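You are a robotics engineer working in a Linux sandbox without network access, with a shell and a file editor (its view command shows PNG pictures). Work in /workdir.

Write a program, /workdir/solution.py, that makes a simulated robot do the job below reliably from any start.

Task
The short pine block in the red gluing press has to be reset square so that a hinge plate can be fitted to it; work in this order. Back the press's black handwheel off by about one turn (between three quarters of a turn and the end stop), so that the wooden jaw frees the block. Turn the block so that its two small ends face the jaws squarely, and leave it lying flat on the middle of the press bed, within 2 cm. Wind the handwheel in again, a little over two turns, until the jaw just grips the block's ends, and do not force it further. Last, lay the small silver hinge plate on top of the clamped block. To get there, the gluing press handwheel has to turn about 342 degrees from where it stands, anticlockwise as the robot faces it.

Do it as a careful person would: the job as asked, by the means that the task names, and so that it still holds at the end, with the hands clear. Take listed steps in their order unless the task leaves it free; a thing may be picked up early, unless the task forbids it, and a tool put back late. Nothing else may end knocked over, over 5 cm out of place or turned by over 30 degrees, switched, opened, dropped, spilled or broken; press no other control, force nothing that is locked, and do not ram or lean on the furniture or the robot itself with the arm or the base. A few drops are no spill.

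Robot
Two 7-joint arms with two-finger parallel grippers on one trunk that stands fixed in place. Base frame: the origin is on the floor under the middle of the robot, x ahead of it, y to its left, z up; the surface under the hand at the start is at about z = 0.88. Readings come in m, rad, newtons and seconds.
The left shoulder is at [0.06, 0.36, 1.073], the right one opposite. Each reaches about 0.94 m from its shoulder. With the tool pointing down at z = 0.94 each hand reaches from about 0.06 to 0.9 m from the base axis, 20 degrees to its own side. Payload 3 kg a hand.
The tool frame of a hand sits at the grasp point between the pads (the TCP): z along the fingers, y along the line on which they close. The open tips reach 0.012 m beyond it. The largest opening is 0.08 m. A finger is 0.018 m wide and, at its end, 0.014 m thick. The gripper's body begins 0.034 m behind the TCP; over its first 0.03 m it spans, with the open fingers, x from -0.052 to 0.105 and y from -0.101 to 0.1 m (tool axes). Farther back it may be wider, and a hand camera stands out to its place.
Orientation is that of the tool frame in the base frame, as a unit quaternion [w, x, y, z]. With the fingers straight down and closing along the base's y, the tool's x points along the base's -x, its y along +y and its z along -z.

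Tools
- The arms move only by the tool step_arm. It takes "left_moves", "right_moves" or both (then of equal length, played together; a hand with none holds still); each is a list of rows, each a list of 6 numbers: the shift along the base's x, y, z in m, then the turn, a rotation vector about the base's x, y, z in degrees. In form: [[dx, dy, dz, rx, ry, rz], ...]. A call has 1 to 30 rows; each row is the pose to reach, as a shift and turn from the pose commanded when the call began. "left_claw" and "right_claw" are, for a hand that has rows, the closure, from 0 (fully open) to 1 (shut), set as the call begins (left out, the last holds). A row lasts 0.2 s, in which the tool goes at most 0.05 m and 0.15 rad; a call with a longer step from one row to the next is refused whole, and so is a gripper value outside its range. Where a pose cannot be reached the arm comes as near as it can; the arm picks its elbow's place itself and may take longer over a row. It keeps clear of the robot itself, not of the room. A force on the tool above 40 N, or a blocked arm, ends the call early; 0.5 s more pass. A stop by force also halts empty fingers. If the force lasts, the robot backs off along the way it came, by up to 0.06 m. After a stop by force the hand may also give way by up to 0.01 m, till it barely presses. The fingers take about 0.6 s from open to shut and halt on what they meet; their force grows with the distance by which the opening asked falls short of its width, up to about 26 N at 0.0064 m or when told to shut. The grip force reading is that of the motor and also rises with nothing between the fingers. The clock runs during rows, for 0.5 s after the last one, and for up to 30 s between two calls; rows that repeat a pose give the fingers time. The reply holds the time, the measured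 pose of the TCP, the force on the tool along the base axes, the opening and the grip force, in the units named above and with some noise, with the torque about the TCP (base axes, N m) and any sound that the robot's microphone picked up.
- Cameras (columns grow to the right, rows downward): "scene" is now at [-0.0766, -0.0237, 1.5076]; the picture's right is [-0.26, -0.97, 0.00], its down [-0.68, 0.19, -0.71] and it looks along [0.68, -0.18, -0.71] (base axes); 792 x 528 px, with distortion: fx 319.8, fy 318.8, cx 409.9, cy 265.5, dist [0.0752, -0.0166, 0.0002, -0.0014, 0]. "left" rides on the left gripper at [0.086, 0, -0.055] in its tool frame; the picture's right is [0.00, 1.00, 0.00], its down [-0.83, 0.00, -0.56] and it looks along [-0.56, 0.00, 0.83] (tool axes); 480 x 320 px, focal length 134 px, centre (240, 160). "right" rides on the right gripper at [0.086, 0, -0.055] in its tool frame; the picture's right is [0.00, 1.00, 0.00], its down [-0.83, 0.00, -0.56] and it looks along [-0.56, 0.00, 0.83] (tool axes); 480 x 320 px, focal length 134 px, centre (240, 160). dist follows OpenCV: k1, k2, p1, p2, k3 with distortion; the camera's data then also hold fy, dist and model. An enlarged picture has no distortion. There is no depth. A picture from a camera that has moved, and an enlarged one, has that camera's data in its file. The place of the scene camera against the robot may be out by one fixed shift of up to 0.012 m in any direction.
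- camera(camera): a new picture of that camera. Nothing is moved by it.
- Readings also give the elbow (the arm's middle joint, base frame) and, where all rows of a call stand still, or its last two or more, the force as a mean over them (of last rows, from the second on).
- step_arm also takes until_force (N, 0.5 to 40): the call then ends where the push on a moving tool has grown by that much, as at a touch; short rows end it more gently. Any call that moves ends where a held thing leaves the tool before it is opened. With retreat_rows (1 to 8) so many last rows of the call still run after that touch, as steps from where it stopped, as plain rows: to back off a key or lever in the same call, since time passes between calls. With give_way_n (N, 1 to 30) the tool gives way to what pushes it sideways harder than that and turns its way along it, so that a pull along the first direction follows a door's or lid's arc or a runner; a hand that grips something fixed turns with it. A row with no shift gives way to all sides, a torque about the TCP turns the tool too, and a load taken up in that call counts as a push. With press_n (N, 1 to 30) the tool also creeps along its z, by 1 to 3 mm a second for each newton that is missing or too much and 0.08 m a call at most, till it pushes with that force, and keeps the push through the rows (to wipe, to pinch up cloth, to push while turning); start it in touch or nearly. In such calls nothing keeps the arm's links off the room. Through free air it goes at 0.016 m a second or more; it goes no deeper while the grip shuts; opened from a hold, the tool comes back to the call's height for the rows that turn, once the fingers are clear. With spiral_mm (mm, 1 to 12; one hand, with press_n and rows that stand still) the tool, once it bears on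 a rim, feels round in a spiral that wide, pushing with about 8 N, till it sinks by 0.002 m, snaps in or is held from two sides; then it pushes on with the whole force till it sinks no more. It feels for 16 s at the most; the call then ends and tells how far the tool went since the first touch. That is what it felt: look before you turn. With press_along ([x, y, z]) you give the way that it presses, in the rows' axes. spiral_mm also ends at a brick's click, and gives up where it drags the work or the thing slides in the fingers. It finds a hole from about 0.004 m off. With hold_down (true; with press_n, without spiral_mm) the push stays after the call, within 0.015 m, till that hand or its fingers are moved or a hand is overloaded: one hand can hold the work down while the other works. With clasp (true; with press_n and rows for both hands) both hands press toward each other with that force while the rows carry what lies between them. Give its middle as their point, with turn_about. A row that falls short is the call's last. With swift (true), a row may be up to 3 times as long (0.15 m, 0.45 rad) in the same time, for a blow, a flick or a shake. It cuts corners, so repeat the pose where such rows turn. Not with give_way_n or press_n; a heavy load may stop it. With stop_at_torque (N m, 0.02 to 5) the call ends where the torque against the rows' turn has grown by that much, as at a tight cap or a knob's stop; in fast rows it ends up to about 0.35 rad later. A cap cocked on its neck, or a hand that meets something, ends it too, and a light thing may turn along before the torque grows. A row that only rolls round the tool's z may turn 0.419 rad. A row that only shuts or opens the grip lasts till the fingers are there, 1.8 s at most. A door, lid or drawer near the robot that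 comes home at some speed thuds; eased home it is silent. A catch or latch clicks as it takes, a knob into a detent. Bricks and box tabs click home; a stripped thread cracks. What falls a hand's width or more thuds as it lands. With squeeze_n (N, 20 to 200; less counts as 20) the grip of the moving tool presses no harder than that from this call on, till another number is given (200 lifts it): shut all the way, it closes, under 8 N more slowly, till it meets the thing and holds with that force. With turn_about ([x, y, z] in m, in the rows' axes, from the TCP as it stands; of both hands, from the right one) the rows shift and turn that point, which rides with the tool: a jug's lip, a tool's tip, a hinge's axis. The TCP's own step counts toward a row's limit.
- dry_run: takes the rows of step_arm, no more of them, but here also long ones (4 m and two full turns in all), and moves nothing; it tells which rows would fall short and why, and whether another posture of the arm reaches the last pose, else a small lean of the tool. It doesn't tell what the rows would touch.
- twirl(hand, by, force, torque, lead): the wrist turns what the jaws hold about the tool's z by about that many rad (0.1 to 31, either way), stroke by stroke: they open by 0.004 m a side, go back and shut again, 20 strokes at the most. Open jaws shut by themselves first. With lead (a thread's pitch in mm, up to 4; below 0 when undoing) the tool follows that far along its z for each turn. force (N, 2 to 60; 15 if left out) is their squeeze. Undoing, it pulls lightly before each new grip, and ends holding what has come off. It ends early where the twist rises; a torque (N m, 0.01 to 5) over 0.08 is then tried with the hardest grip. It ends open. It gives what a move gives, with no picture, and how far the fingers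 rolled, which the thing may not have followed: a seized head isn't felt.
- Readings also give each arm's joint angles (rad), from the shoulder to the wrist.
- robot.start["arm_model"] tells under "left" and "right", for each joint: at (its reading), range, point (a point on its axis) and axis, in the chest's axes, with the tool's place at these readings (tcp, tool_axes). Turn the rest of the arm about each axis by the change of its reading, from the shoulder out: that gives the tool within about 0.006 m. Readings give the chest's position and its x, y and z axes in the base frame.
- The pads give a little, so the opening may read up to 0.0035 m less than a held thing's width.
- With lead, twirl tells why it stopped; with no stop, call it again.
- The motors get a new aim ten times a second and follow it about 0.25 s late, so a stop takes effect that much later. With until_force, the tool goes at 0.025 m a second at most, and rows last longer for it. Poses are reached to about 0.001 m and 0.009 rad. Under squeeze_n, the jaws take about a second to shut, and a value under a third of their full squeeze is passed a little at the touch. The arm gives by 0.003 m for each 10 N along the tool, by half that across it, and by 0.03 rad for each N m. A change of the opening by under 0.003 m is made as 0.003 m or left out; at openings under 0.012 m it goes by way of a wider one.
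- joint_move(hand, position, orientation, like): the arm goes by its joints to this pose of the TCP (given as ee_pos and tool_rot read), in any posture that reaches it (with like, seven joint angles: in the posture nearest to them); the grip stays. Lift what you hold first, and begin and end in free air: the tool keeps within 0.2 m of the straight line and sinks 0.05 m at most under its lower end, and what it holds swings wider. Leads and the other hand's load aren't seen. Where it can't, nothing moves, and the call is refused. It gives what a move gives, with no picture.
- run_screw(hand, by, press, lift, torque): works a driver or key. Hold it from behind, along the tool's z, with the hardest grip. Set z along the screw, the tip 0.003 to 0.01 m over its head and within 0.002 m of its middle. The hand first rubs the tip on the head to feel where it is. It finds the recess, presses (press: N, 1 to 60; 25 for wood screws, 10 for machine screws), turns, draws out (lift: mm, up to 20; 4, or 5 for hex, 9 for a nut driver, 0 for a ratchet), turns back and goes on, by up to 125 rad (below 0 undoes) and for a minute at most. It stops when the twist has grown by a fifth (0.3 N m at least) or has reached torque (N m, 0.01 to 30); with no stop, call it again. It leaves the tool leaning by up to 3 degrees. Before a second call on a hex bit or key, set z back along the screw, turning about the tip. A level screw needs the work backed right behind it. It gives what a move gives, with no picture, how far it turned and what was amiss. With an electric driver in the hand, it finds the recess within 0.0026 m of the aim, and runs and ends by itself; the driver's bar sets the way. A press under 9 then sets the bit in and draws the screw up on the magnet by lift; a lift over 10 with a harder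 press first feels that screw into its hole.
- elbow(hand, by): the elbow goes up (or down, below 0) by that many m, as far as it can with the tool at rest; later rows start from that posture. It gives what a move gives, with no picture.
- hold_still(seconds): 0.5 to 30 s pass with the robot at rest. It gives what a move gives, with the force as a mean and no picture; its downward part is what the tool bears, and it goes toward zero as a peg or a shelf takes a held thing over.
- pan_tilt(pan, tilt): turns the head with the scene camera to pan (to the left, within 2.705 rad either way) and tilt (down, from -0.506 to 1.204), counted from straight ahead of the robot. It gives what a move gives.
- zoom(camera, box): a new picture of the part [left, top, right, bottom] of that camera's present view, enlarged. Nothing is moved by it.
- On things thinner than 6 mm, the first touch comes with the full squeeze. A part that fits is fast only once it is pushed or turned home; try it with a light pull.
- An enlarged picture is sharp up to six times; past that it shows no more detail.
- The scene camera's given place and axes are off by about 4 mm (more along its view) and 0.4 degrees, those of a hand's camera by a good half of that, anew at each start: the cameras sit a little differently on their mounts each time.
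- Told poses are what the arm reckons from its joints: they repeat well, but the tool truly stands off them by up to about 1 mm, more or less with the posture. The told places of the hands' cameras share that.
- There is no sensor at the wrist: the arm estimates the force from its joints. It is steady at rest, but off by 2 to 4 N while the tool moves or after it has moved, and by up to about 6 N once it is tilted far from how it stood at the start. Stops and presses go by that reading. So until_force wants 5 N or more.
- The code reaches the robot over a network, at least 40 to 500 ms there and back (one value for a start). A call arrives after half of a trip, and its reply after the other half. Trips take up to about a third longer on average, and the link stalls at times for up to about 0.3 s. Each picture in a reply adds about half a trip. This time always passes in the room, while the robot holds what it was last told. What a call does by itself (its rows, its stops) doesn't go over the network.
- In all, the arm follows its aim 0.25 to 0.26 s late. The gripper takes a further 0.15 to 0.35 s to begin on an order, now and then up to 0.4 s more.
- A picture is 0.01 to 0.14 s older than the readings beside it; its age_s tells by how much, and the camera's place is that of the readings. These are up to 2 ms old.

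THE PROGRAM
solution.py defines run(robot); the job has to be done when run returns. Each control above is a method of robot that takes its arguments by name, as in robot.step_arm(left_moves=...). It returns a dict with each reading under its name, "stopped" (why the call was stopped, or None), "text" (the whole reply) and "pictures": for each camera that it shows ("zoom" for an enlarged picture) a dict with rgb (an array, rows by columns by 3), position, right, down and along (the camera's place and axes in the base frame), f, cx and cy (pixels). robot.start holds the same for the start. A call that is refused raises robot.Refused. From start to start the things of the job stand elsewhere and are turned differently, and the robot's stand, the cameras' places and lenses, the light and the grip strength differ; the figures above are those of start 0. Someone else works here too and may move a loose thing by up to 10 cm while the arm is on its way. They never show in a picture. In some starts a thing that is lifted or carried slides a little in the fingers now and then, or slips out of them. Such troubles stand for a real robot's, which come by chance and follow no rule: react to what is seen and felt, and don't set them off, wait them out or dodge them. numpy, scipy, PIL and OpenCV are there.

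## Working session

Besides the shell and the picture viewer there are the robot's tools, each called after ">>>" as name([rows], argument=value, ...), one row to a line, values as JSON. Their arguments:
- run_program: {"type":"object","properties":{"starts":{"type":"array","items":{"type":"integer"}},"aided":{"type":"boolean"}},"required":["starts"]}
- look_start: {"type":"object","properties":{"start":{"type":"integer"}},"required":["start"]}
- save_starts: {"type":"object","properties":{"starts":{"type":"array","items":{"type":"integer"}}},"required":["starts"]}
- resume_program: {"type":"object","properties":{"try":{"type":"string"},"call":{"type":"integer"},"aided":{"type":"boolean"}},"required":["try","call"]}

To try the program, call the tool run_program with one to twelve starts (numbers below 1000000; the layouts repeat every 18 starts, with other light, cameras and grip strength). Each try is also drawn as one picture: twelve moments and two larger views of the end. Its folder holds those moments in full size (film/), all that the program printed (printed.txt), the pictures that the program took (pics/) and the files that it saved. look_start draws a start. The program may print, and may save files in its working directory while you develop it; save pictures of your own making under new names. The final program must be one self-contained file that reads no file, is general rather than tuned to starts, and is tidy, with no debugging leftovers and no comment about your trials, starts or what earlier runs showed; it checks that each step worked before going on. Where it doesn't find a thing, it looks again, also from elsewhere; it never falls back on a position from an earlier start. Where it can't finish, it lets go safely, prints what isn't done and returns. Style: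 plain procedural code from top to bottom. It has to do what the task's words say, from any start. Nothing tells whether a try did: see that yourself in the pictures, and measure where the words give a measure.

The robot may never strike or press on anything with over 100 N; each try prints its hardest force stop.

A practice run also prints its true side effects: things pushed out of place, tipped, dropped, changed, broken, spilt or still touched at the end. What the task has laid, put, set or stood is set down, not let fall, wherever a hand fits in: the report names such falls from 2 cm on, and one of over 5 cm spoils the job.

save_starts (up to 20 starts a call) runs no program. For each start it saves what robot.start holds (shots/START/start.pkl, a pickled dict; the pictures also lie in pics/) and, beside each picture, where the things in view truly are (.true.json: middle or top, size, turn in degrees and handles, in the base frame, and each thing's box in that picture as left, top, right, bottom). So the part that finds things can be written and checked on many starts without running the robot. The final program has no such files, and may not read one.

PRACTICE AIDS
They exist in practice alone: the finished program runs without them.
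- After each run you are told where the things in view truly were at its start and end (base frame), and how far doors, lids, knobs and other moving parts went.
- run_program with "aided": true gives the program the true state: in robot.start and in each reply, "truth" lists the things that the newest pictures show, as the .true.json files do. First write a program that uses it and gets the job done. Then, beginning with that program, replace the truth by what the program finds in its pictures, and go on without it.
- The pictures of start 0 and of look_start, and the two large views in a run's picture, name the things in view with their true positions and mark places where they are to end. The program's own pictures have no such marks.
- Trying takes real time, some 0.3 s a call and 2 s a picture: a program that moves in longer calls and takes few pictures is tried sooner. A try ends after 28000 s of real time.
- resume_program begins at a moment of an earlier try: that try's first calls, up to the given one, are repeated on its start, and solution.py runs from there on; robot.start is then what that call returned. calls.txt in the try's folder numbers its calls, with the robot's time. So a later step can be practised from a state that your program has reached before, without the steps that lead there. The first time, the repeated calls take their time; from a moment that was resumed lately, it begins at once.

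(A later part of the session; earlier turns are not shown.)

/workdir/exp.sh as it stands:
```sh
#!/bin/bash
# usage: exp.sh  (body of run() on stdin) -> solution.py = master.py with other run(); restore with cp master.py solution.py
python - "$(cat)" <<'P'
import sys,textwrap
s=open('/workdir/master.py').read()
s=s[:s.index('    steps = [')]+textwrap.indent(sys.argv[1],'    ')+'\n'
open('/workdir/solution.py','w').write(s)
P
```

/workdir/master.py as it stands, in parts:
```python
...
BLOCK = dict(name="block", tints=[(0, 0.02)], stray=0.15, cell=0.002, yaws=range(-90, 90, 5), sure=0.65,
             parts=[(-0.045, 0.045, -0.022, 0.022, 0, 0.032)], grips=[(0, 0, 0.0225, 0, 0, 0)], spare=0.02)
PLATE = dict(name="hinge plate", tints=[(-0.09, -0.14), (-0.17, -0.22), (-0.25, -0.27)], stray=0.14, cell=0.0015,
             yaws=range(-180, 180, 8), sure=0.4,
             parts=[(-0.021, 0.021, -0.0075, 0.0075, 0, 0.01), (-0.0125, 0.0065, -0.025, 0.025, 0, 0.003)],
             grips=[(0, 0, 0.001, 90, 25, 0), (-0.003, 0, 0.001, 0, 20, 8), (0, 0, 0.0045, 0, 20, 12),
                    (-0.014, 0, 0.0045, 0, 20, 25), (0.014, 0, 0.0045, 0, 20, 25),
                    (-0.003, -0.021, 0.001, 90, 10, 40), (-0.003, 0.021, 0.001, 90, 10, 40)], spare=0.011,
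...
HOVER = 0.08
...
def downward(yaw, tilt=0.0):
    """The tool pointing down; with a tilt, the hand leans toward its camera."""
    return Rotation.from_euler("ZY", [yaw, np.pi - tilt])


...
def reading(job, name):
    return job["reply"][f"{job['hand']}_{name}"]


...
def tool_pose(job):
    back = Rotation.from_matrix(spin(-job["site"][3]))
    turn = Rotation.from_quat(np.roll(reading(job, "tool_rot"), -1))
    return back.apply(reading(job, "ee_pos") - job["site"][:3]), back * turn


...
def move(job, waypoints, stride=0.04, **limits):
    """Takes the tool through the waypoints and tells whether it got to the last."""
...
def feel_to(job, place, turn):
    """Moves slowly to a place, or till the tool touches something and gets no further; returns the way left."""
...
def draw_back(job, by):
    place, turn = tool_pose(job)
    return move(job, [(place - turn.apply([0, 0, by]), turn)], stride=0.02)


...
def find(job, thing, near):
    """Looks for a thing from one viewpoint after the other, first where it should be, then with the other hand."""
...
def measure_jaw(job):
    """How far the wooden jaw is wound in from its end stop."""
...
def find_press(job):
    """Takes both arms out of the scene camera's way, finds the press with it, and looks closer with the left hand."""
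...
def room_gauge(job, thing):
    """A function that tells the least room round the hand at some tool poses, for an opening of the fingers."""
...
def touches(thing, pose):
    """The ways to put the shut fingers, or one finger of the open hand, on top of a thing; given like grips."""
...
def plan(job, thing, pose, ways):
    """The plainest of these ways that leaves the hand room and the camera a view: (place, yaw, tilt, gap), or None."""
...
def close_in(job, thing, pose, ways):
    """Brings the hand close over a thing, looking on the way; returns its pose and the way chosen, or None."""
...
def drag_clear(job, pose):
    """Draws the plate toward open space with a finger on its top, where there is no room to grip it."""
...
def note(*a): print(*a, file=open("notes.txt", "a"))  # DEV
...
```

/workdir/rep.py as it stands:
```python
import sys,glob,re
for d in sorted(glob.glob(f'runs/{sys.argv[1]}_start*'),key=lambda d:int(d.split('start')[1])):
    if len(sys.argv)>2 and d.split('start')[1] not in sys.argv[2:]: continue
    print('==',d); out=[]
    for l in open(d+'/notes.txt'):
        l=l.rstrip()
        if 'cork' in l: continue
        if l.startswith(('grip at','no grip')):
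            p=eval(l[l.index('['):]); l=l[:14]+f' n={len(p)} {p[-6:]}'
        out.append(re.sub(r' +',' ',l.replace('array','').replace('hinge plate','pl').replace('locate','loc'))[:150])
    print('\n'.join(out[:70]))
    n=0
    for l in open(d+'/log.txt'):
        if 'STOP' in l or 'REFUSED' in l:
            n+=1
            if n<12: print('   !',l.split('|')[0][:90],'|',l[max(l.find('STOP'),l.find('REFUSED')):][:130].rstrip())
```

>>> run_program(starts=[10,15])

```text
start 10: the program ran to its end; ended at 158 s after 46 calls; force stops 0; side effects: none; picture: runs/022_start10/film.png
truly, at the start (base frame, m): gluing press handwheel middle [0.228, -0.107, 0.952], turned to 432.0 degrees (shut 0.0, open 1080.0); pine offcut middle [0.518, -0.055, 0.916], turned 26.0 degrees; gluing press bed top [0.513, -0.1, 0.9], turned -90.0 degrees; hinge plate middle [0.604, 0.094, 0.885], turned -40.0 degrees; compressor switch middle [0.698, 0.05, 1.08], turned to -7.0 degrees (shut -7.0, open 7.0); compressor regulator middle [0.69, 0.005, 1.13], turned to -0.0 degrees (shut 0.0, open 180.0); back right screw middle [0.54, 0.239, 0.967], turned to 1800.0 degrees (shut 0.0, open 1800.0); compressor drain valve middle [0.665, 0.153, 0.935], turned to -0.0 degrees (shut 0.0, open 90.0); front right screw middle [0.42, 0.239, 0.982], turned to 0.0 degrees (shut 0.0, open 1800.0); front right screw thread middle [0.42, 0.239, 0.962], slid to 0.0 (shut 0.0, open 0.015); compressor relief pull middle [0.662, -0.07, 1.01], slid to -0.0 (shut 0.0, open 0.008); thick packers drawer middle [0.795, 0.033, 1.226], slid to -0.0 (shut 0.0, open 0.13); glue pot switch middle [0.546, -0.518, 0.906], turned to -7.0 degrees (shut -7.0, open 7.0); gluing press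 jaw middle [0.453, -0.1, 0.922], slid to 0.012 (shut 0.0, open 0.03); carpenter pencil middle [0.78, 0.099, 0.884], turned 70.0 degrees; cork sanding block middle [0.34, 0.029, 0.896], turned 8.0 degrees
truly, at the end (base frame, m): gluing press handwheel middle [0.228, -0.107, 0.952], turned to 432.0 degrees (shut 0.0, open 1080.0); pine offcut middle [0.518, -0.055, 0.916], turned 26.0 degrees; gluing press bed top [0.513, -0.1, 0.9], turned -90.0 degrees; hinge plate middle [0.568, 0.042, 0.885], turned -45.0 degrees; front right screw middle [0.42, 0.239, 0.982], turned to 0.0 degrees (shut 0.0, open 1800.0); compressor regulator middle [0.69, 0.005, 1.13], turned to -0.0 degrees (shut 0.0, open 180.0); compressor switch middle [0.698, 0.05, 1.08], turned to -7.0 degrees (shut -7.0, open 7.0); back right screw middle [0.54, 0.239, 0.967], turned to 1800.0 degrees (shut 0.0, open 1800.0); compressor relief pull middle [0.662, -0.07, 1.01], slid to -0.0 (shut 0.0, open 0.008); gluing press jaw middle [0.453, -0.1, 0.922], slid to 0.012 (shut 0.0, open 0.03); cork sanding block middle [0.34, 0.029, 0.896], turned 8.0 degrees; compressor drain valve middle [0.665, 0.153, 0.935], turned to -0.0 degrees (shut 0.0, open 90.0); thick packers drawer middle [0.795, 0.033, 1.226], slid to -0.0 (shut 0.0, open 0.13); air clamp ram middle [0.4, -0.79, 0.968], slid to -0.0 (shut 0.0, open 0.045); compressor fan middle [0.775, -0.096, 1.12], turned to 0.0 degrees (shut 0.0, open 360.0); glue brush middle [0.358, -0.562, 0.887], turned 80.0 degrees
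truly, parts that move: gluing press handwheel turns from 0 (shut) to 1080 (open) degrees: 432 at the start, 432 to 432 on the way, 432 at the end; compressor switch turns from -7 (shut) to 7 (open) degrees: -7 at the start, -7 to -7 on the way, -7 at the end; compressor regulator turns from 0 (shut) to 180 (open) degrees: -0 at the start, -0 to -0 on the way, -0 at the end; back right screw turns from 0 (shut) to 1800 (open) degrees: 1800 at the start, 1800 to 1800 on the way, 1800 at the end; compressor drain valve turns from 0 (shut) to 90 (open) degrees: -0 at the start, -0 to -0 on the way, -0 at the end; front right screw turns from 0 (shut) to 1800 (open) degrees: 0 at the start, 0 to 0 on the way, 0 at the end; front right screw thread slides from 0 (shut) to 15 (open) mm: 0 at the start, 0 to 0 on the way, 0 at the end; compressor relief pull slides from 0 (shut) to 8 (open) mm: -0 at the start, -0 to -0 on the way, -0 at the end

start 15: the program ran to its end; ended at 146 s after 44 calls; force stops 0; side effects: none; picture: runs/022_start15/film.png
truly, at the start (base frame, m): gluing press handwheel middle [0.278, -0.157, 0.952], turned to 432.0 degrees (shut 0.0, open 1080.0); pine offcut middle [0.568, -0.105, 0.916], turned 26.0 degrees; gluing press bed top [0.563, -0.15, 0.9], turned -90.0 degrees; hinge plate middle [0.651, -0.025, 0.885], turned 18.0 degrees; compressor switch middle [0.748, 0.0, 1.08], turned to -7.0 degrees (shut -7.0, open 7.0); compressor regulator middle [0.74, -0.045, 1.13], turned to -0.0 degrees (shut 0.0, open 180.0); back right screw middle [0.59, 0.189, 0.967], turned to 1800.0 degrees (shut 0.0, open 1800.0); compressor relief pull middle [0.712, -0.12, 1.01], slid to -0.0 (shut 0.0, open 0.008); front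 right screw middle [0.47, 0.189, 0.982], turned to 0.0 degrees (shut 0.0, open 1800.0); compressor drain valve middle [0.715, 0.103, 0.935], turned to -0.0 degrees (shut 0.0, open 90.0); front right screw thread middle [0.47, 0.189, 0.962], slid to 0.0 (shut 0.0, open 0.015); gluing press jaw middle [0.503, -0.15, 0.922], slid to 0.012 (shut 0.0, open 0.03); cork sanding block middle [0.39, 0.024, 0.896], turned 8.0 degrees; glue pot switch middle [0.596, -0.568, 0.906], turned to -7.0 degrees (shut -7.0, open 7.0); glue brush middle [0.408, -0.612, 0.887], turned 80.0 degrees; carpenter pencil middle [0.83, 0.049, 0.884], turned 70.0 degrees
truly, at the end (base frame, m): gluing press handwheel middle [0.278, -0.157, 0.952], turned to 432.0 degrees (shut 0.0, open 1080.0); pine offcut middle [0.568, -0.105, 0.916], turned 26.0 degrees; gluing press bed top [0.563, -0.15, 0.9], turned -90.0 degrees; hinge plate middle [0.661, 0.03, 0.885], turned 18.0 degrees; front right screw middle [0.47, 0.189, 0.982], turned to 0.0 degrees (shut 0.0, open 1800.0); compressor regulator middle [0.74, -0.045, 1.13], turned to -0.0 degrees (shut 0.0, open 180.0); compressor switch middle [0.748, 0.0, 1.08], turned to -7.0 degrees (shut -7.0, open 7.0); front right screw thread middle [0.47, 0.189, 0.962], slid to 0.0 (shut 0.0, open 0.015); back right screw middle [0.59, 0.189, 0.967], turned to 1800.0 degrees (shut 0.0, open 1800.0); compressor relief pull middle [0.712, -0.12, 1.01], slid to -0.0 (shut 0.0, open 0.008); gluing press jaw middle [0.503, -0.15, 0.922], slid to 0.012 (shut 0.0, open 0.03); cork sanding block middle [0.39, 0.024, 0.896], turned 8.0 degrees; compressor drain valve middle [0.715, 0.103, 0.935], turned to -0.0 degrees (shut 0.0, open 90.0); thick packers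 drawer middle [0.845, -0.017, 1.226], slid to -0.0 (shut 0.0, open 0.13); compressor fan middle [0.825, -0.146, 1.12], turned to 0.0 degrees (shut 0.0, open 360.0); glue brush middle [0.408, -0.612, 0.887], turned 80.0 degrees
truly, parts that move: gluing press handwheel turns from 0 (shut) to 1080 (open) degrees: 432 at the start, 432 to 432 on the way, 432 at the end; compressor switch turns from -7 (shut) to 7 (open) degrees: -7 at the start, -7 to -7 on the way, -7 at the end; compressor regulator turns from 0 (shut) to 180 (open) degrees: -0 at the start, -0 to -0 on the way, -0 at the end; back right screw turns from 0 (shut) to 1800 (open) degrees: 1800 at the start, 1800 to 1800 on the way, 1800 at the end; compressor relief pull slides from 0 (shut) to 8 (open) mm: -0 at the start, -0 to -0 on the way, -0 at the end; front right screw turns from 0 (shut) to 1800 (open) degrees: 0 at the start, 0 to 0 on the way, 0 at the end; compressor drain valve turns from 0 (shut) to 90 (open) degrees: -0 at the start, -0 to -0 on the way, -0 at the end; front right screw thread slides from 0 (shut) to 15 (open) mm: 0 at the start, 0 to 0 on the way, 0 at the end
```

```bash
cd /workdir && cp master.py solution.py; python rep.py 022
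```

```text
== runs/022_start10
scene 0.62 [ 0.512 -0.095 0. 0. ]
site [ 0.5151 -0.0991 0.88 0.0052] [-0.0007 0.0049 0.0049 0.0028 -0.0003 -0.0072] 0.6
 jaw 0.86 [ 0.0115 -0.0005 0. 0.0006]
 loc block [0.39, 0.85] [0.004 0.0475 0.02 0.4363]
 loc pl [0.69, 0.22] [ 0.091 0.195 0. -0.6283]
 grip (61, ([0.0442, 0.2386, 0.0243]), ([-140., -55.]), 0.08)
 loc pl [0.8] [ 0.0906 0.1928 0. -0.6283]
 loc pl [0.12] None
 hidden look 1.0 0.02
 grip (48, ([0.0733, 0.2056, 0.0243]), ([-180., -55.]), 0)
 loc pl [0.04] None
 hidden look 1.0 0.01
 grip (35, ([0.0785, 0.2057, 0.025 ]), ([10., 35.]), 0)
 loc pl [0.07] None
 hidden look 1.0 0.03
 grip (32, ([0.0681, 0.2358, 0.025 ]), ([30., 35.]), 0.08)
 loc pl [0.06] None
 hidden look 1.0 0.03
 loc pl [0.72, 0.23] [ 0.0535 0.144 0. -0.7679]
 grip (16, ([0.0547, 0.1431, 0.013 ]), ([50., 0.]), 0.054)
== runs/022_start15
scene 0.59 [ 0.562 -0.16 0. 0. ]
site [ 0.5627 -0.1496 0.88 0.0012] [ 0.0001 0.0037 0.003 0.0072 0.0021 -0.0031] 0.6
 jaw 0.84 [ 0.0113 -0.0007 0. 0.0027]
 loc block [0.52, 0.83] [0.006 0.0475 0.02 0.4363]
 loc pl [0.6, 0.01, 0.05] [0.088 0.1275 0. 0.3491]
 grip None
 grip (51, ([0.0636, 0.1903, 0.0179]), ([20., 30.]), 0.08)
 loc pl [0.82] [0.0896 0.1244 0. 0.3491]
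 hidden look 0.78 0.57
felt 0.17 0.001114256555156809
pushed [-0.00015461 -0.00006699 0.0011077 ] [-4.2, -0.7, 9.8]
 loc pl [0.63, 0.01, 0.06] [0.169 0.141 0. 0.3491]
 grip None
 grip (46, ([0.1393, 0.1799, 0.0249]), ([20., 30.]), 0.08)
 loc pl [0.71] [0.1708 0.1414 0. 0.3491]
 loc pl [0.72] [ 0.1679 0.1405 0. -2.8623]
 drag [-0.06928203 0.04 0. ]
 dragged [-0.0685 0.0394 -0.0005] [2.2, -2.0, 8.1] None
 loc pl [0.66, 0.0, 0.08] [0.097 0.1815 0. 0.3491]
 grip (8, ([0.0952, 0.1805, 0.013 ]), ([18., 0.]), 0.061)
```

```bash
cd /workdir; ./exp.sh <<'E'
find_press(job)
measure_jaw(job); find(job, BLOCK, (0, 0))
for x in (0.18, 0.18, 0.17, 0.16, 0.15):
    job["failed yaws"] = []
    pose = find(job, PLATE, (0, 0.2))
    target = np.array([x, 0.19, 0, pose[3]])
    shift = (target - pose)[:3]
    room = room_gauge(job, PLATE)
    good = [w for w in touches(PLATE, pose) if room([(w[1] + shift, downward(w[2], w[3])), (w[1] + shift - downward(w[2], w[3]).apply([0, 0, 0.04]), downward(w[2], w[3]))], w[4], 0) > 0.001]
    def only(thing, p):
        for w in good: yield w[0], w[1] + (p - pose)[:3], *w[2:]
    got = close_in(job, PLATE, pose, only)
    if got:
        turn = downward(*got[2:4])
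        note("felt", x, feel_to(job, got[1], turn))
        move(job, [(got[1] + shift, turn)], stride=0.003, press_n=8, press_along=[0, 0, -1])
        note("pushed", tool_pose(job)[0] - got[1] - shift, reading(job, "ft_force"))
        draw_back(job, HOVER)
        break
for _ in range(4):
    pose = find(job, PLATE, (0.1, 0.2))
    if plan(job, PLATE, pose, grips) is not None:
        break
    drag_clear(job, pose)
E
```

```text
(no output)
```

>>> run_program(starts=[10])

```text
start 10: the program ran to its end; ended at 135 s after 44 calls; force stops 0; side effects: none; picture: runs/023_start10/film.png
truly, at the start (base frame, m): gluing press handwheel middle [0.228, -0.107, 0.952], turned to 432.0 degrees (shut 0.0, open 1080.0); pine offcut middle [0.518, -0.055, 0.916], turned 26.0 degrees; gluing press bed top [0.513, -0.1, 0.9], turned -90.0 degrees; hinge plate middle [0.604, 0.094, 0.885], turned -40.0 degrees; compressor switch middle [0.698, 0.05, 1.08], turned to -7.0 degrees (shut -7.0, open 7.0); compressor regulator middle [0.69, 0.005, 1.13], turned to -0.0 degrees (shut 0.0, open 180.0); back right screw middle [0.54, 0.239, 0.967], turned to 1800.0 degrees (shut 0.0, open 1800.0); compressor drain valve middle [0.665, 0.153, 0.935], turned to -0.0 degrees (shut 0.0, open 90.0); front right screw middle [0.42, 0.239, 0.982], turned to 0.0 degrees (shut 0.0, open 1800.0); front right screw thread middle [0.42, 0.239, 0.962], slid to 0.0 (shut 0.0, open 0.015); compressor relief pull middle [0.662, -0.07, 1.01], slid to -0.0 (shut 0.0, open 0.008); thick packers drawer middle [0.795, 0.033, 1.226], slid to -0.0 (shut 0.0, open 0.13); glue pot switch middle [0.546, -0.518, 0.906], turned to -7.0 degrees (shut -7.0, open 7.0); gluing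 press jaw middle [0.453, -0.1, 0.922], slid to 0.012 (shut 0.0, open 0.03); carpenter pencil middle [0.78, 0.099, 0.884], turned 70.0 degrees; cork sanding block middle [0.34, 0.029, 0.896], turned 8.0 degrees
truly, at the end (base frame, m): gluing press handwheel middle [0.228, -0.107, 0.952], turned to 432.0 degrees (shut 0.0, open 1080.0); pine offcut middle [0.518, -0.055, 0.916], turned 26.0 degrees; gluing press bed top [0.513, -0.1, 0.9], turned -90.0 degrees; hinge plate middle [0.613, 0.067, 0.885], turned -40.0 degrees; front right screw middle [0.42, 0.239, 0.982], turned to 0.0 degrees (shut 0.0, open 1800.0); compressor regulator middle [0.69, 0.005, 1.13], turned to -0.0 degrees (shut 0.0, open 180.0); compressor switch middle [0.698, 0.05, 1.08], turned to -7.0 degrees (shut -7.0, open 7.0); back right screw middle [0.54, 0.239, 0.967], turned to 1800.0 degrees (shut 0.0, open 1800.0); compressor relief pull middle [0.662, -0.07, 1.01], slid to -0.0 (shut 0.0, open 0.008); gluing press jaw middle [0.453, -0.1, 0.922], slid to 0.012 (shut 0.0, open 0.03); cork sanding block middle [0.34, 0.029, 0.896], turned 8.0 degrees; compressor drain valve middle [0.665, 0.153, 0.935], turned to -0.0 degrees (shut 0.0, open 90.0); thick packers drawer middle [0.795, 0.033, 1.226], slid to -0.0 (shut 0.0, open 0.13); air clamp ram middle [0.4, -0.79, 0.968], slid to -0.0 (shut 0.0, open 0.045); compressor fan middle [0.775, -0.096, 1.12], turned to 0.0 degrees (shut 0.0, open 360.0); glue brush middle [0.358, -0.562, 0.887], turned 80.0 degrees
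truly, parts that move: gluing press handwheel turns from 0 (shut) to 1080 (open) degrees: 432 at the start, 432 to 432 on the way, 432 at the end; compressor switch turns from -7 (shut) to 7 (open) degrees: -7 at the start, -7 to -7 on the way, -7 at the end; compressor regulator turns from 0 (shut) to 180 (open) degrees: -0 at the start, -0 to -0 on the way, -0 at the end; back right screw turns from 0 (shut) to 1800 (open) degrees: 1800 at the start, 1800 to 1800 on the way, 1800 at the end; compressor drain valve turns from 0 (shut) to 90 (open) degrees: -0 at the start, -0 to -0 on the way, -0 at the end; front right screw turns from 0 (shut) to 1800 (open) degrees: 0 at the start, 0 to 0 on the way, 0 at the end; front right screw thread slides from 0 (shut) to 15 (open) mm: 0 at the start, 0 to 0 on the way, 0 at the end; compressor relief pull slides from 0 (shut) to 8 (open) mm: -0 at the start, -0 to -0 on the way, -0 at the end
```

```bash
cd /workdir && cp master.py solution.py; python rep.py 023
```

```text
== runs/023_start10
scene 0.62 [ 0.512 -0.095 0. 0. ]
site [ 0.5143 -0.099 0.88 0.0038] [-0.0009 0.0032 0.0043 -0.0012 -0.0012 -0.0061] 0.6
 jaw 0.87 [ 0.0119 0.0004 0. -0.0006]
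 loc block [0.37, 0.85] [0.006 0.0495 0.02 0.4363]
 loc pl [0.69, 0.01, 0.22] [ 0.091 0.195 0. -0.6283]
 grip (61, ([0.0447, 0.2386, 0.0243]), ([-140., -55.]), 0.08)
 loc pl [0.81] [ 0.0927 0.1929 0. -0.6283]
 loc pl [0.79] [ 0.0918 0.1943 0. -0.6283]
felt 0.18 0.0006678536439684925
pushed [-0.00062417 -0.00043656 -0.00015529] [-5.8, 0.1, 7.5]
 loc pl [0.71, 0.01, 0.22] [ 0.1765 0.1905 0. -0.6283]
 grip None
 grip (61, ([0.1366, 0.2392, 0.0243]), ([-150., -55.]), 0.08)
 loc pl [0.79] [ 0.177 0.1883 0. -0.7679]
 loc pl [0.82] [ 0.1779 0.1874 0. -0.6283]
 drag [-0.07727407 -0.02070552 0. ]
 dragged [-0.0765 -0.0202 -0.0009] [1.8, 0.1, 6.9] None
 loc pl [0.68, 0.01, 0.23] [ 0.0985 0.1695 0. -0.6283]
 grip (32, ([0.0998, 0.1686, 0.0159]), ([-130., -30.]), 0.053)
```

```bash
cd /workdir && wc master.py && sed -n 1,330p master.py
```

```text
  967  5843 46254 master.py
"""Resets the pine block square in the gluing press and lays the hinge plate on it.

One hand works at a time and looks with its own camera: the left, or the right for things that lie
to the right of the press. Viewpoints, postures and the wrist's range are the left's, and are mirrored.
Once the press is found, all places are in its frame: the origin on the bench under the middle of
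the bed, x along the screw toward the fixed jaw, z up. Lengths are in m. A pose is (x, y, z, yaw),
a part is (x0, x1, y0, y1, z0, z1), and a box is a part's middle, size and yaw where it stands.
Angles of the handwheel are in degrees, clockwise from the top as the robot faces it.
"""
import itertools

import cv2
import numpy as np
from numpy.linalg import norm
from scipy.optimize import least_squares
from scipy.spatial.transform import Rotation

# The press.
BENCH_HEIGHT = 0.88
BED = 0.02
BLOCK_TOP = 0.052
PIVOT = np.array([-0.2825, 0.0, 0.07])
CRANK = 0.045
JAW_PER_DEGREE = 0.01 / 360
JAW_AT_GRIP = 0.025
BACK_OFF = 342
CAGE_SLACK = 5
LOBBY = PIVOT + [-0.06, 0.05, 0.1]  # beside the wheel, where the hand can roll freely

# Things to look for: their parts, their tint against the bench (log red/green, log green/blue) and how far it
# may stray, the fineness of the search, and the yaws tried.
# A grip is (x, y, height of the finger tips, yaw, leeway in yaw, cost), with angles in degrees.
PRESS = dict(name="press", tints=[(0.6, -0.12)], stray=0.35, cell=0.005, yaws=range(-30, 31, 3), sure=0.4,
             parts=[(-0.142, 0.127, -0.0845, 0.0845, 0, 0.018), (-0.142, -0.114, -0.039, 0.039, BED, 0.074),
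                    (0.0585, 0.0965, -0.0695, 0.0695, BED, 0.082)])
JAW = dict(name="jaw", tints=[(0, 0.02)], stray=0.15, cell=0.0015, yaws=[0], sure=0.6,
           parts=[(-0.0783, -0.0588, -0.0645, 0.0645, BED, 0.061)])
CORK = dict(name="cork block", tints=[(0.16, 0.11)], stray=0.12, cell=0.003, yaws=range(-90, 90, 5), sure=0.6,
            parts=[(-0.056, 0.056, -0.033, 0.033, 0, 0.032)])
BLOCK = dict(name="block", tints=[(0, 0.02)], stray=0.15, cell=0.002, yaws=range(-90, 90, 5), sure=0.65,
             parts=[(-0.045, 0.045, -0.022, 0.022, 0, 0.032)], grips=[(0, 0, 0.0225, 0, 0, 0)], spare=0.02)
PLATE = dict(name="hinge plate", tints=[(-0.09, -0.14), (-0.17, -0.22), (-0.25, -0.27)], stray=0.14, cell=0.0015,
             yaws=range(-180, 180, 8), sure=0.4,
             parts=[(-0.021, 0.021, -0.0075, 0.0075, 0, 0.01), (-0.0125, 0.0065, -0.025, 0.025, 0, 0.003)],
             grips=[(0, 0, 0.001, 90, 25, 0), (-0.003, 0, 0.001, 0, 20, 8), (0, 0, 0.0045, 0, 20, 12),
                    (-0.014, 0, 0.0045, 0, 20, 25), (0.014, 0, 0.0045, 0, 20, 25),
                    (-0.003, -0.021, 0.001, 90, 10, 40), (-0.003, 0.021, 0.001, 90, 10, 40)], spare=0.011,
             touches=[(0, 0, 0.01), (-0.017, 0, 0.01), (0.017, 0, 0.01), (-0.003, -0.021, 0.003), (-0.003, 0.021, 0.003)])

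# What is fixed to the bench round the press: first what things can lie on, then the rest.
SUPPORTS = [(-0.2625, 0.35, -0.9, 0.9, -0.04, 0), (-0.1425, 0.1275, -0.085, 0.085, 0, BED)]
FIXTURES = [
    (-0.143, -0.112, -0.04, 0.04, 0, 0.078), (0.0575, 0.0975, -0.07, 0.07, 0, 0.084),  # nut, fixed jaw
    (-0.28, -0.14, -0.008, 0.008, 0.062, 0.078), (-0.115, -0.052, -0.009, 0.009, 0.035, 0.053),  # screw, push rod
    (-0.352, -0.275, -0.056, 0.056, 0.014, 0.126),  # handwheel
    (-0.102, -0.084, -0.08, 0.08, 0, 0.026), (0.104, 0.122, -0.08, 0.08, 0, 0.026),  # bolts
    (0.163, 0.35, -0.1, 0.5, 0.18, 0.7), (0.143, 0.18, 0.018, 0.045, 0.117, 0.143),  # compressor: panel, relief pull
    (0.146, 0.2, 0.228, 0.285, 0.045, 0.065),  # drain valve
    (0.155, 0.3, 0.227, 0.253, 0, 0.008), (0.18, 0.3, 0.225, 0.255, 0, 0.06),  # left foot
    (0.155, 0.3, 0.0, 0.06, 0, 0.008), (0.18, 0.3, 0.0, 0.06, 0, 0.06),  # right foot
    (-0.163, 0.103, 0.302, 0.64, 0, 0.01), (-0.134, 0.07, 0.33, 0.61, 0, 0.087),  # lidded box
    (-0.1, -0.085, 0.332, 0.346, 0, 0.104), (0.03, 0.18, -0.46, -0.3, 0, 0.12),  # its screw, glue pot
    (-0.02, 0.19, -0.135, -0.09, 0, 0.015), (-0.022, 0.0, -0.7, -0.11, 0, 0.018),  # air pipe
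    (0.16, 0.2, -0.11, -0.07, 0, 0.2)]
TANK_AXIS, TANK_RADIUS = (0.2425, 0.117), 0.073  # the compressor's tank lies along y

# The hand in the tool frame: body, rear box, camera and wrist; and one finger, from its pad outward.
HAND = [(-0.023, 0.023, -0.102, 0.102, -0.11, -0.034), (-0.052, -0.02, -0.017, 0.017, -0.085, -0.044),
        (0.02, 0.105, -0.015, 0.015, -0.095, -0.052), (-0.047, 0.047, -0.027, 0.027, -0.28, -0.1),
        (-0.027, 0.027, -0.047, 0.047, -0.28, -0.1), (-0.025, 0.025, -0.1, -0.04, -0.15, -0.11)]
FINGER = [(-0.009, 0.009, 0, 0.014, -0.012, 0.012), (-0.012, 0.012, 0.008, 0.027, -0.034, -0.018)]
SIDES = {"left": 1, "right": -1}
WRIST_MIDDLE, WRIST_REACH = np.radians([-77.5, 137.5])
DOWN_POSTURE = np.array([0.3, -0.5, 0.2, 2.3, 0.1, 1.4, 0.45])
CRANK_POSTURE = np.array([1.0, 0.4, 0.6, 2.4, -1.6, 1.7, -0.4])
PARKED_POSTURE = np.array([1.7, -0.1, -1.1, 2.0, 0.0, 1.3, 0.5])
READY_PLACES = np.array([(0.42, 0.35, 1.2), (0.45, 0.42, 1.22)])
PARKED_PLACES = np.array([(0.42, 0.6, 1.25), (0.48, 0.5, 1.23)])
CRUISE = 0.18
HOVER = 0.08

# Viewpoints: the tool's place and yaw, and the middle and reach of the area searched from there.
PRESS_VIEWS = [((-0.02, 0.02, 0.18), -90, (0, 0), (0.15, 0.1)), ((-0.01, 0, 0.2), 0, (-0.02, 0), (0.13, 0.14)),
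               ((-0.02, 0, 0.2), -180, (0, 0), (0.13, 0.14))]
SIDE_VIEWS = [((-0.04, 0.17, 0.24), -90, (-0.03, 0.2), (0.24, 0.13)), ((0.02, 0.2, 0.22), 0, (0.05, 0.22), (0.17, 0.16)),
              ((-0.15, 0.14, 0.22), 0, (-0.15, 0.16), (0.13, 0.22))]
WIDE, CLOSE, HUB = [90, 0, 390, 200], [150, 100, 330, 220], [165, 160, 315, 260]


# Geometry

def spin(yaw):
    c, s = np.cos(yaw), np.sin(yaw)
    return np.array([[c, -s, 0], [s, c, 0], [0, 0, 1]])


def wrapped(angle, period):
    return (angle + period / 2) % period - period / 2


def placed(parts, pose=(0, 0, 0, 0)):
    """The boxes of these parts at a pose."""
    parts = np.reshape(parts, (-1, 3, 2))
    middles = parts.mean(2) @ spin(pose[3]).T + pose[:3]
    return np.c_[middles, parts[..., 1] - parts[..., 0], np.full(len(parts), pose[3])]


def edge_marks(boxes, spacing):
    """Marks along the edges of boxes: the box's number, the place in it (-0.5 to 0.5) and the edge's axis."""
    marks = []
    for (number, box), axis in itertools.product(enumerate(boxes), range(3)):
        steps = np.linspace(-0.5, 0.5, 2 + int(box[3 + axis] / spacing))
        for mark in itertools.product(steps, (-0.5, 0.5), (-0.5, 0.5)):
            marks.append([number, *(mark[i - axis] for i in range(3)), *(i == axis for i in range(3))])
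    return np.array(marks, float)


def edge_points(boxes, marks):
    """Where the marks lie, and the direction of the edge at each."""
    box = boxes[marks[:, 0].astype(int)]
    turn = Rotation.from_rotvec(box[:, 6:] * [0, 0, 1])
    return box[:, :3] + turn.apply(marks[:, 1:4] * box[:, 3:6]), turn.apply(marks[:, 4:])


def outline(boxes, spacing):
    return edge_points(boxes, edge_marks(boxes, spacing))[0]


def distance(points, boxes):
    """How far each point is from the nearest box."""
    beyond = [np.maximum(abs((points - box[:3]) @ spin(box[6])) - box[3:6] / 2, 0) for box in boxes]
    return norm(beyond, axis=-1).min(0)


def hidden(eye, points, boxes):
    """Which points have a box between them and the eye."""
    blocked = np.zeros(points.shape[:-1], bool)
    for box in boxes:
        start, way = (eye - box[:3]) @ spin(box[6]), (points - eye) @ spin(box[6]) + 1e-12
        half = box[3:6] / 2 - 0.0004
        near, far = (-half - start) / way, (half - start) / way
        enter, leave = np.minimum(near, far).max(-1), np.maximum(near, far).min(-1)
        blocked |= (enter < leave) & (enter < 1) & (leave > 0)
    return blocked


def loose_boxes(job, things, without):
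    known = [t for t in things if t is not without and t["name"] in job["poses"]]
    return np.concatenate([np.zeros((0, 7))] + [placed(t["parts"], job["poses"][t["name"]]) for t in known])


def surroundings(job, thing):
    """The boxes of all that is known to stand round a thing."""
    return np.r_[placed(SUPPORTS + FIXTURES), loose_boxes(job, (JAW, BLOCK, CORK), thing)]


# Moving

def downward(yaw, tilt=0.0):
    """The tool pointing down; with a tilt, the hand leans toward its camera."""
    return Rotation.from_euler("ZY", [yaw, np.pi - tilt])


def forward(roll):
    """The tool pointing along the screw, its camera rolled by so many degrees clockwise from the top."""
    return Rotation.from_euler("YZ", [90, roll - 180], degrees=True)


def side(job):
    return SIDES[job["hand"]]


def wrist_yaw(job, yaw):
    return wrapped(yaw - side(job) * WRIST_MIDDLE, 2 * np.pi) + side(job) * WRIST_MIDDLE


def reading(job, name):
    return job["reply"][f"{job['hand']}_{name}"]


def in_base(job, places):
    return places @ spin(job["site"][3]).T + job["site"][:3]


def tool_pose(job):
    back = Rotation.from_matrix(spin(-job["site"][3]))
    turn = Rotation.from_quat(np.roll(reading(job, "tool_rot"), -1))
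    return back.apply(reading(job, "ee_pos") - job["site"][:3]), back * turn


def between(waypoints, stride, swing=0.13):
    """Poses (place, turn) in short steps from the first waypoint through the others."""
    poses = []
    for (start, facing), (place, turn) in zip(waypoints, waypoints[1:]):
        shift, twist = place - start, (turn * facing.inv()).as_rotvec()
        count = 1 + int(max(norm(shift) / stride, norm(twist) / swing))
        poses += [(start + shift * k, Rotation.from_rotvec(twist * k) * facing) for k in np.linspace(0, 1, count + 1)[1:]]
    return poses


def move(job, waypoints, stride=0.04, **limits):
    """Takes the tool through the waypoints and tells whether it got to the last."""
    poses, to_base = between([tool_pose(job)] + waypoints, stride), spin(job["site"][3])
    for first in range(0, len(poses), 28):
        start, facing = tool_pose(job)
        rows = [[*to_base @ (place - start), *to_base @ (turn * facing.inv()).as_rotvec(degrees=True)]
                for place, turn in poses[first:first + 28]]
        job["reply"] = job["robot"].step_arm(**{f"{job['hand']}_moves": np.array(rows + rows[-1:] * 2).tolist()}, **limits)
        place, turn = tool_pose(job)
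        aim, aimed_turn = poses[first:first + 28][-1]
        if job["reply"]["stopped"] or norm(place - aim) > 0.01 or (turn * aimed_turn.inv()).magnitude() > 0.07:
            return False
    return True


def set_gap(job, gap):
    """Drives the fingers to an opening and returns the one that they reach."""
    hand, closure = job["hand"], float(1 - min(gap / 0.08, 1))
    job["reply"] = job["robot"].step_arm(**{f"{hand}_moves": [[0.0] * 6] * 4, f"{hand}_claw": closure})
    return reading(job, "finger_gap")


def swing_arm(job, base_places, turn, posture):
    """Changes the arm's posture, at the first of these places to which it finds a way."""
    orientation = np.roll((Rotation.from_matrix(spin(job["site"][3])) * turn).as_quat(), 1).tolist()
    like = (posture * np.resize([side(job), 1], 7)).tolist()
    for place in base_places:
        try:
            job["reply"] = job["robot"].joint_move(hand=job["hand"], position=place.tolist(), orientation=orientation, like=like)
        except job["robot"].Refused:
            continue
        if not job["reply"]["stopped"]:
            return
    raise RuntimeError(f"the {job['hand']} arm found no way to its posture")


def travel(job, place, yaw, tilt=0.0):
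    """Goes to a place with the tool down: up, over and down, turning only well away from the compressor."""
    start, facing = tool_pose(job)
    across = facing.apply([0, 1, 0])
    halfway = downward((wrist_yaw(job, np.arctan2(-across[0], across[1])) + yaw) / 2)
    turn = downward(yaw, tilt)
    up, over = (np.maximum(p, [-1, -1, CRUISE]) for p in (start, place))
    first, last = (np.minimum(p, [0, 1, 1]) for p in (up, over))
    return move(job, [(up, facing), (first, facing), ((first + last) / 2, halfway), (last, turn), (over, turn),
                      (np.array(place), turn)])


def feel_to(job, place, turn):
    """Moves slowly to a place, or till the tool touches something and gets no further; returns the way left."""
    left = np.inf
    for _ in range(4):
        move(job, [(place, turn)], until_force=10)
        before, left = left, norm(tool_pose(job)[0] - place)
        if left < 0.002 or left > before - 0.002:
            break
    return left


def draw_back(job, by):
    place, turn = tool_pose(job)
    return move(job, [(place - turn.apply([0, 0, by]), turn)], stride=0.02)


# Seeing

def reframe(pic, site, trim):
    """A picture with its camera in the frame of a site, corrected by a shift and turn in the camera's own axes."""
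    axes = np.stack([pic["right"], pic["down"], pic["along"]], 1)
    position = (pic["position"] + axes @ trim[:3] - site[:3]) @ spin(site[3])
    right, down, along = (axes @ Rotation.from_rotvec(trim[3:]).as_matrix()).T @ spin(site[3])
    return dict(pic, position=position, right=right, down=down, along=along)


def zoom(job, camera, box):
    return job["robot"].zoom(camera=camera, box=box)["pictures"]["zoom"]


def look(job, box):
    return reframe(zoom(job, job["hand"], box), job["site"], job["trim"])


def project(pic, points):
    """The pixel (column, row) of each point, and the m per pixel there."""
    offsets = points - pic["position"]
    scale = np.maximum(offsets @ pic["along"], 1e-3) / pic["f"]
    pixels = np.stack([offsets @ pic["right"], offsets @ pic["down"]], -1) / scale[..., None]
    return pixels + [pic["cx"] - 0.5, pic["cy"] - 0.5], scale


def in_view(pic, points):
    pixels = project(pic, points)[0]
    return ((pixels > 2) & (pixels < np.array(pic["rgb"].shape[1::-1]) - 6)).all(-1)


def sample(image, pixels):
    return cv2.remap(image, pixels.astype(np.float32), None, cv2.INTER_LINEAR, borderMode=cv2.BORDER_REPLICATE)


def smoothed(pic):
    return cv2.GaussianBlur(pic["rgb"].astype(np.float32), (0, 0), 1.0)


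def contrast_image(pic):
    """The picture with exposure and cast divided out, and colour weighed above brightness."""
    image = smoothed(pic)
    image /= np.median(image, (0, 1)) + 1
    return 2 * image - 1.2 * image.mean(2, keepdims=True)


def tint_image(pic):
    return -np.diff(np.log(smoothed(pic) + 12), axis=2)


def main_tint(pic):
    return np.median(tint_image(pic), (0, 1))


def plan_view(pic, thing, bench_tint, grid, others):
    """For each point of a level grid: how much the picture there has the thing's tint, and its colour slopes."""
    pixels, seen = project(pic, grid)[0], in_view(pic, grid) & ~hidden(pic["position"], grid, others)
    strays = norm(sample(tint_image(pic), pixels)[:, :, None] - bench_tint - thing["tints"], axis=3).min(2)
    slopes = np.gradient(cv2.GaussianBlur(sample(contrast_image(pic), pixels), (0, 0), 0.8), axis=(1, 0))
    return np.float32(seen * np.exp(-(strays / thing["stray"]) ** 2)), [seen[..., None] * slope for slope in slopes]


def search(pic, thing, bench_tint, level, low, high, others=()):
    """The pose at this level, between low and high in x and y, where the top faces fit best; with its score."""
    cell, size = thing["cell"], np.abs(thing["parts"]).max()
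    xs, ys = (np.arange(a - 1.3 * size, b + 1.3 * size, cell) for a, b in zip(low, high))
```

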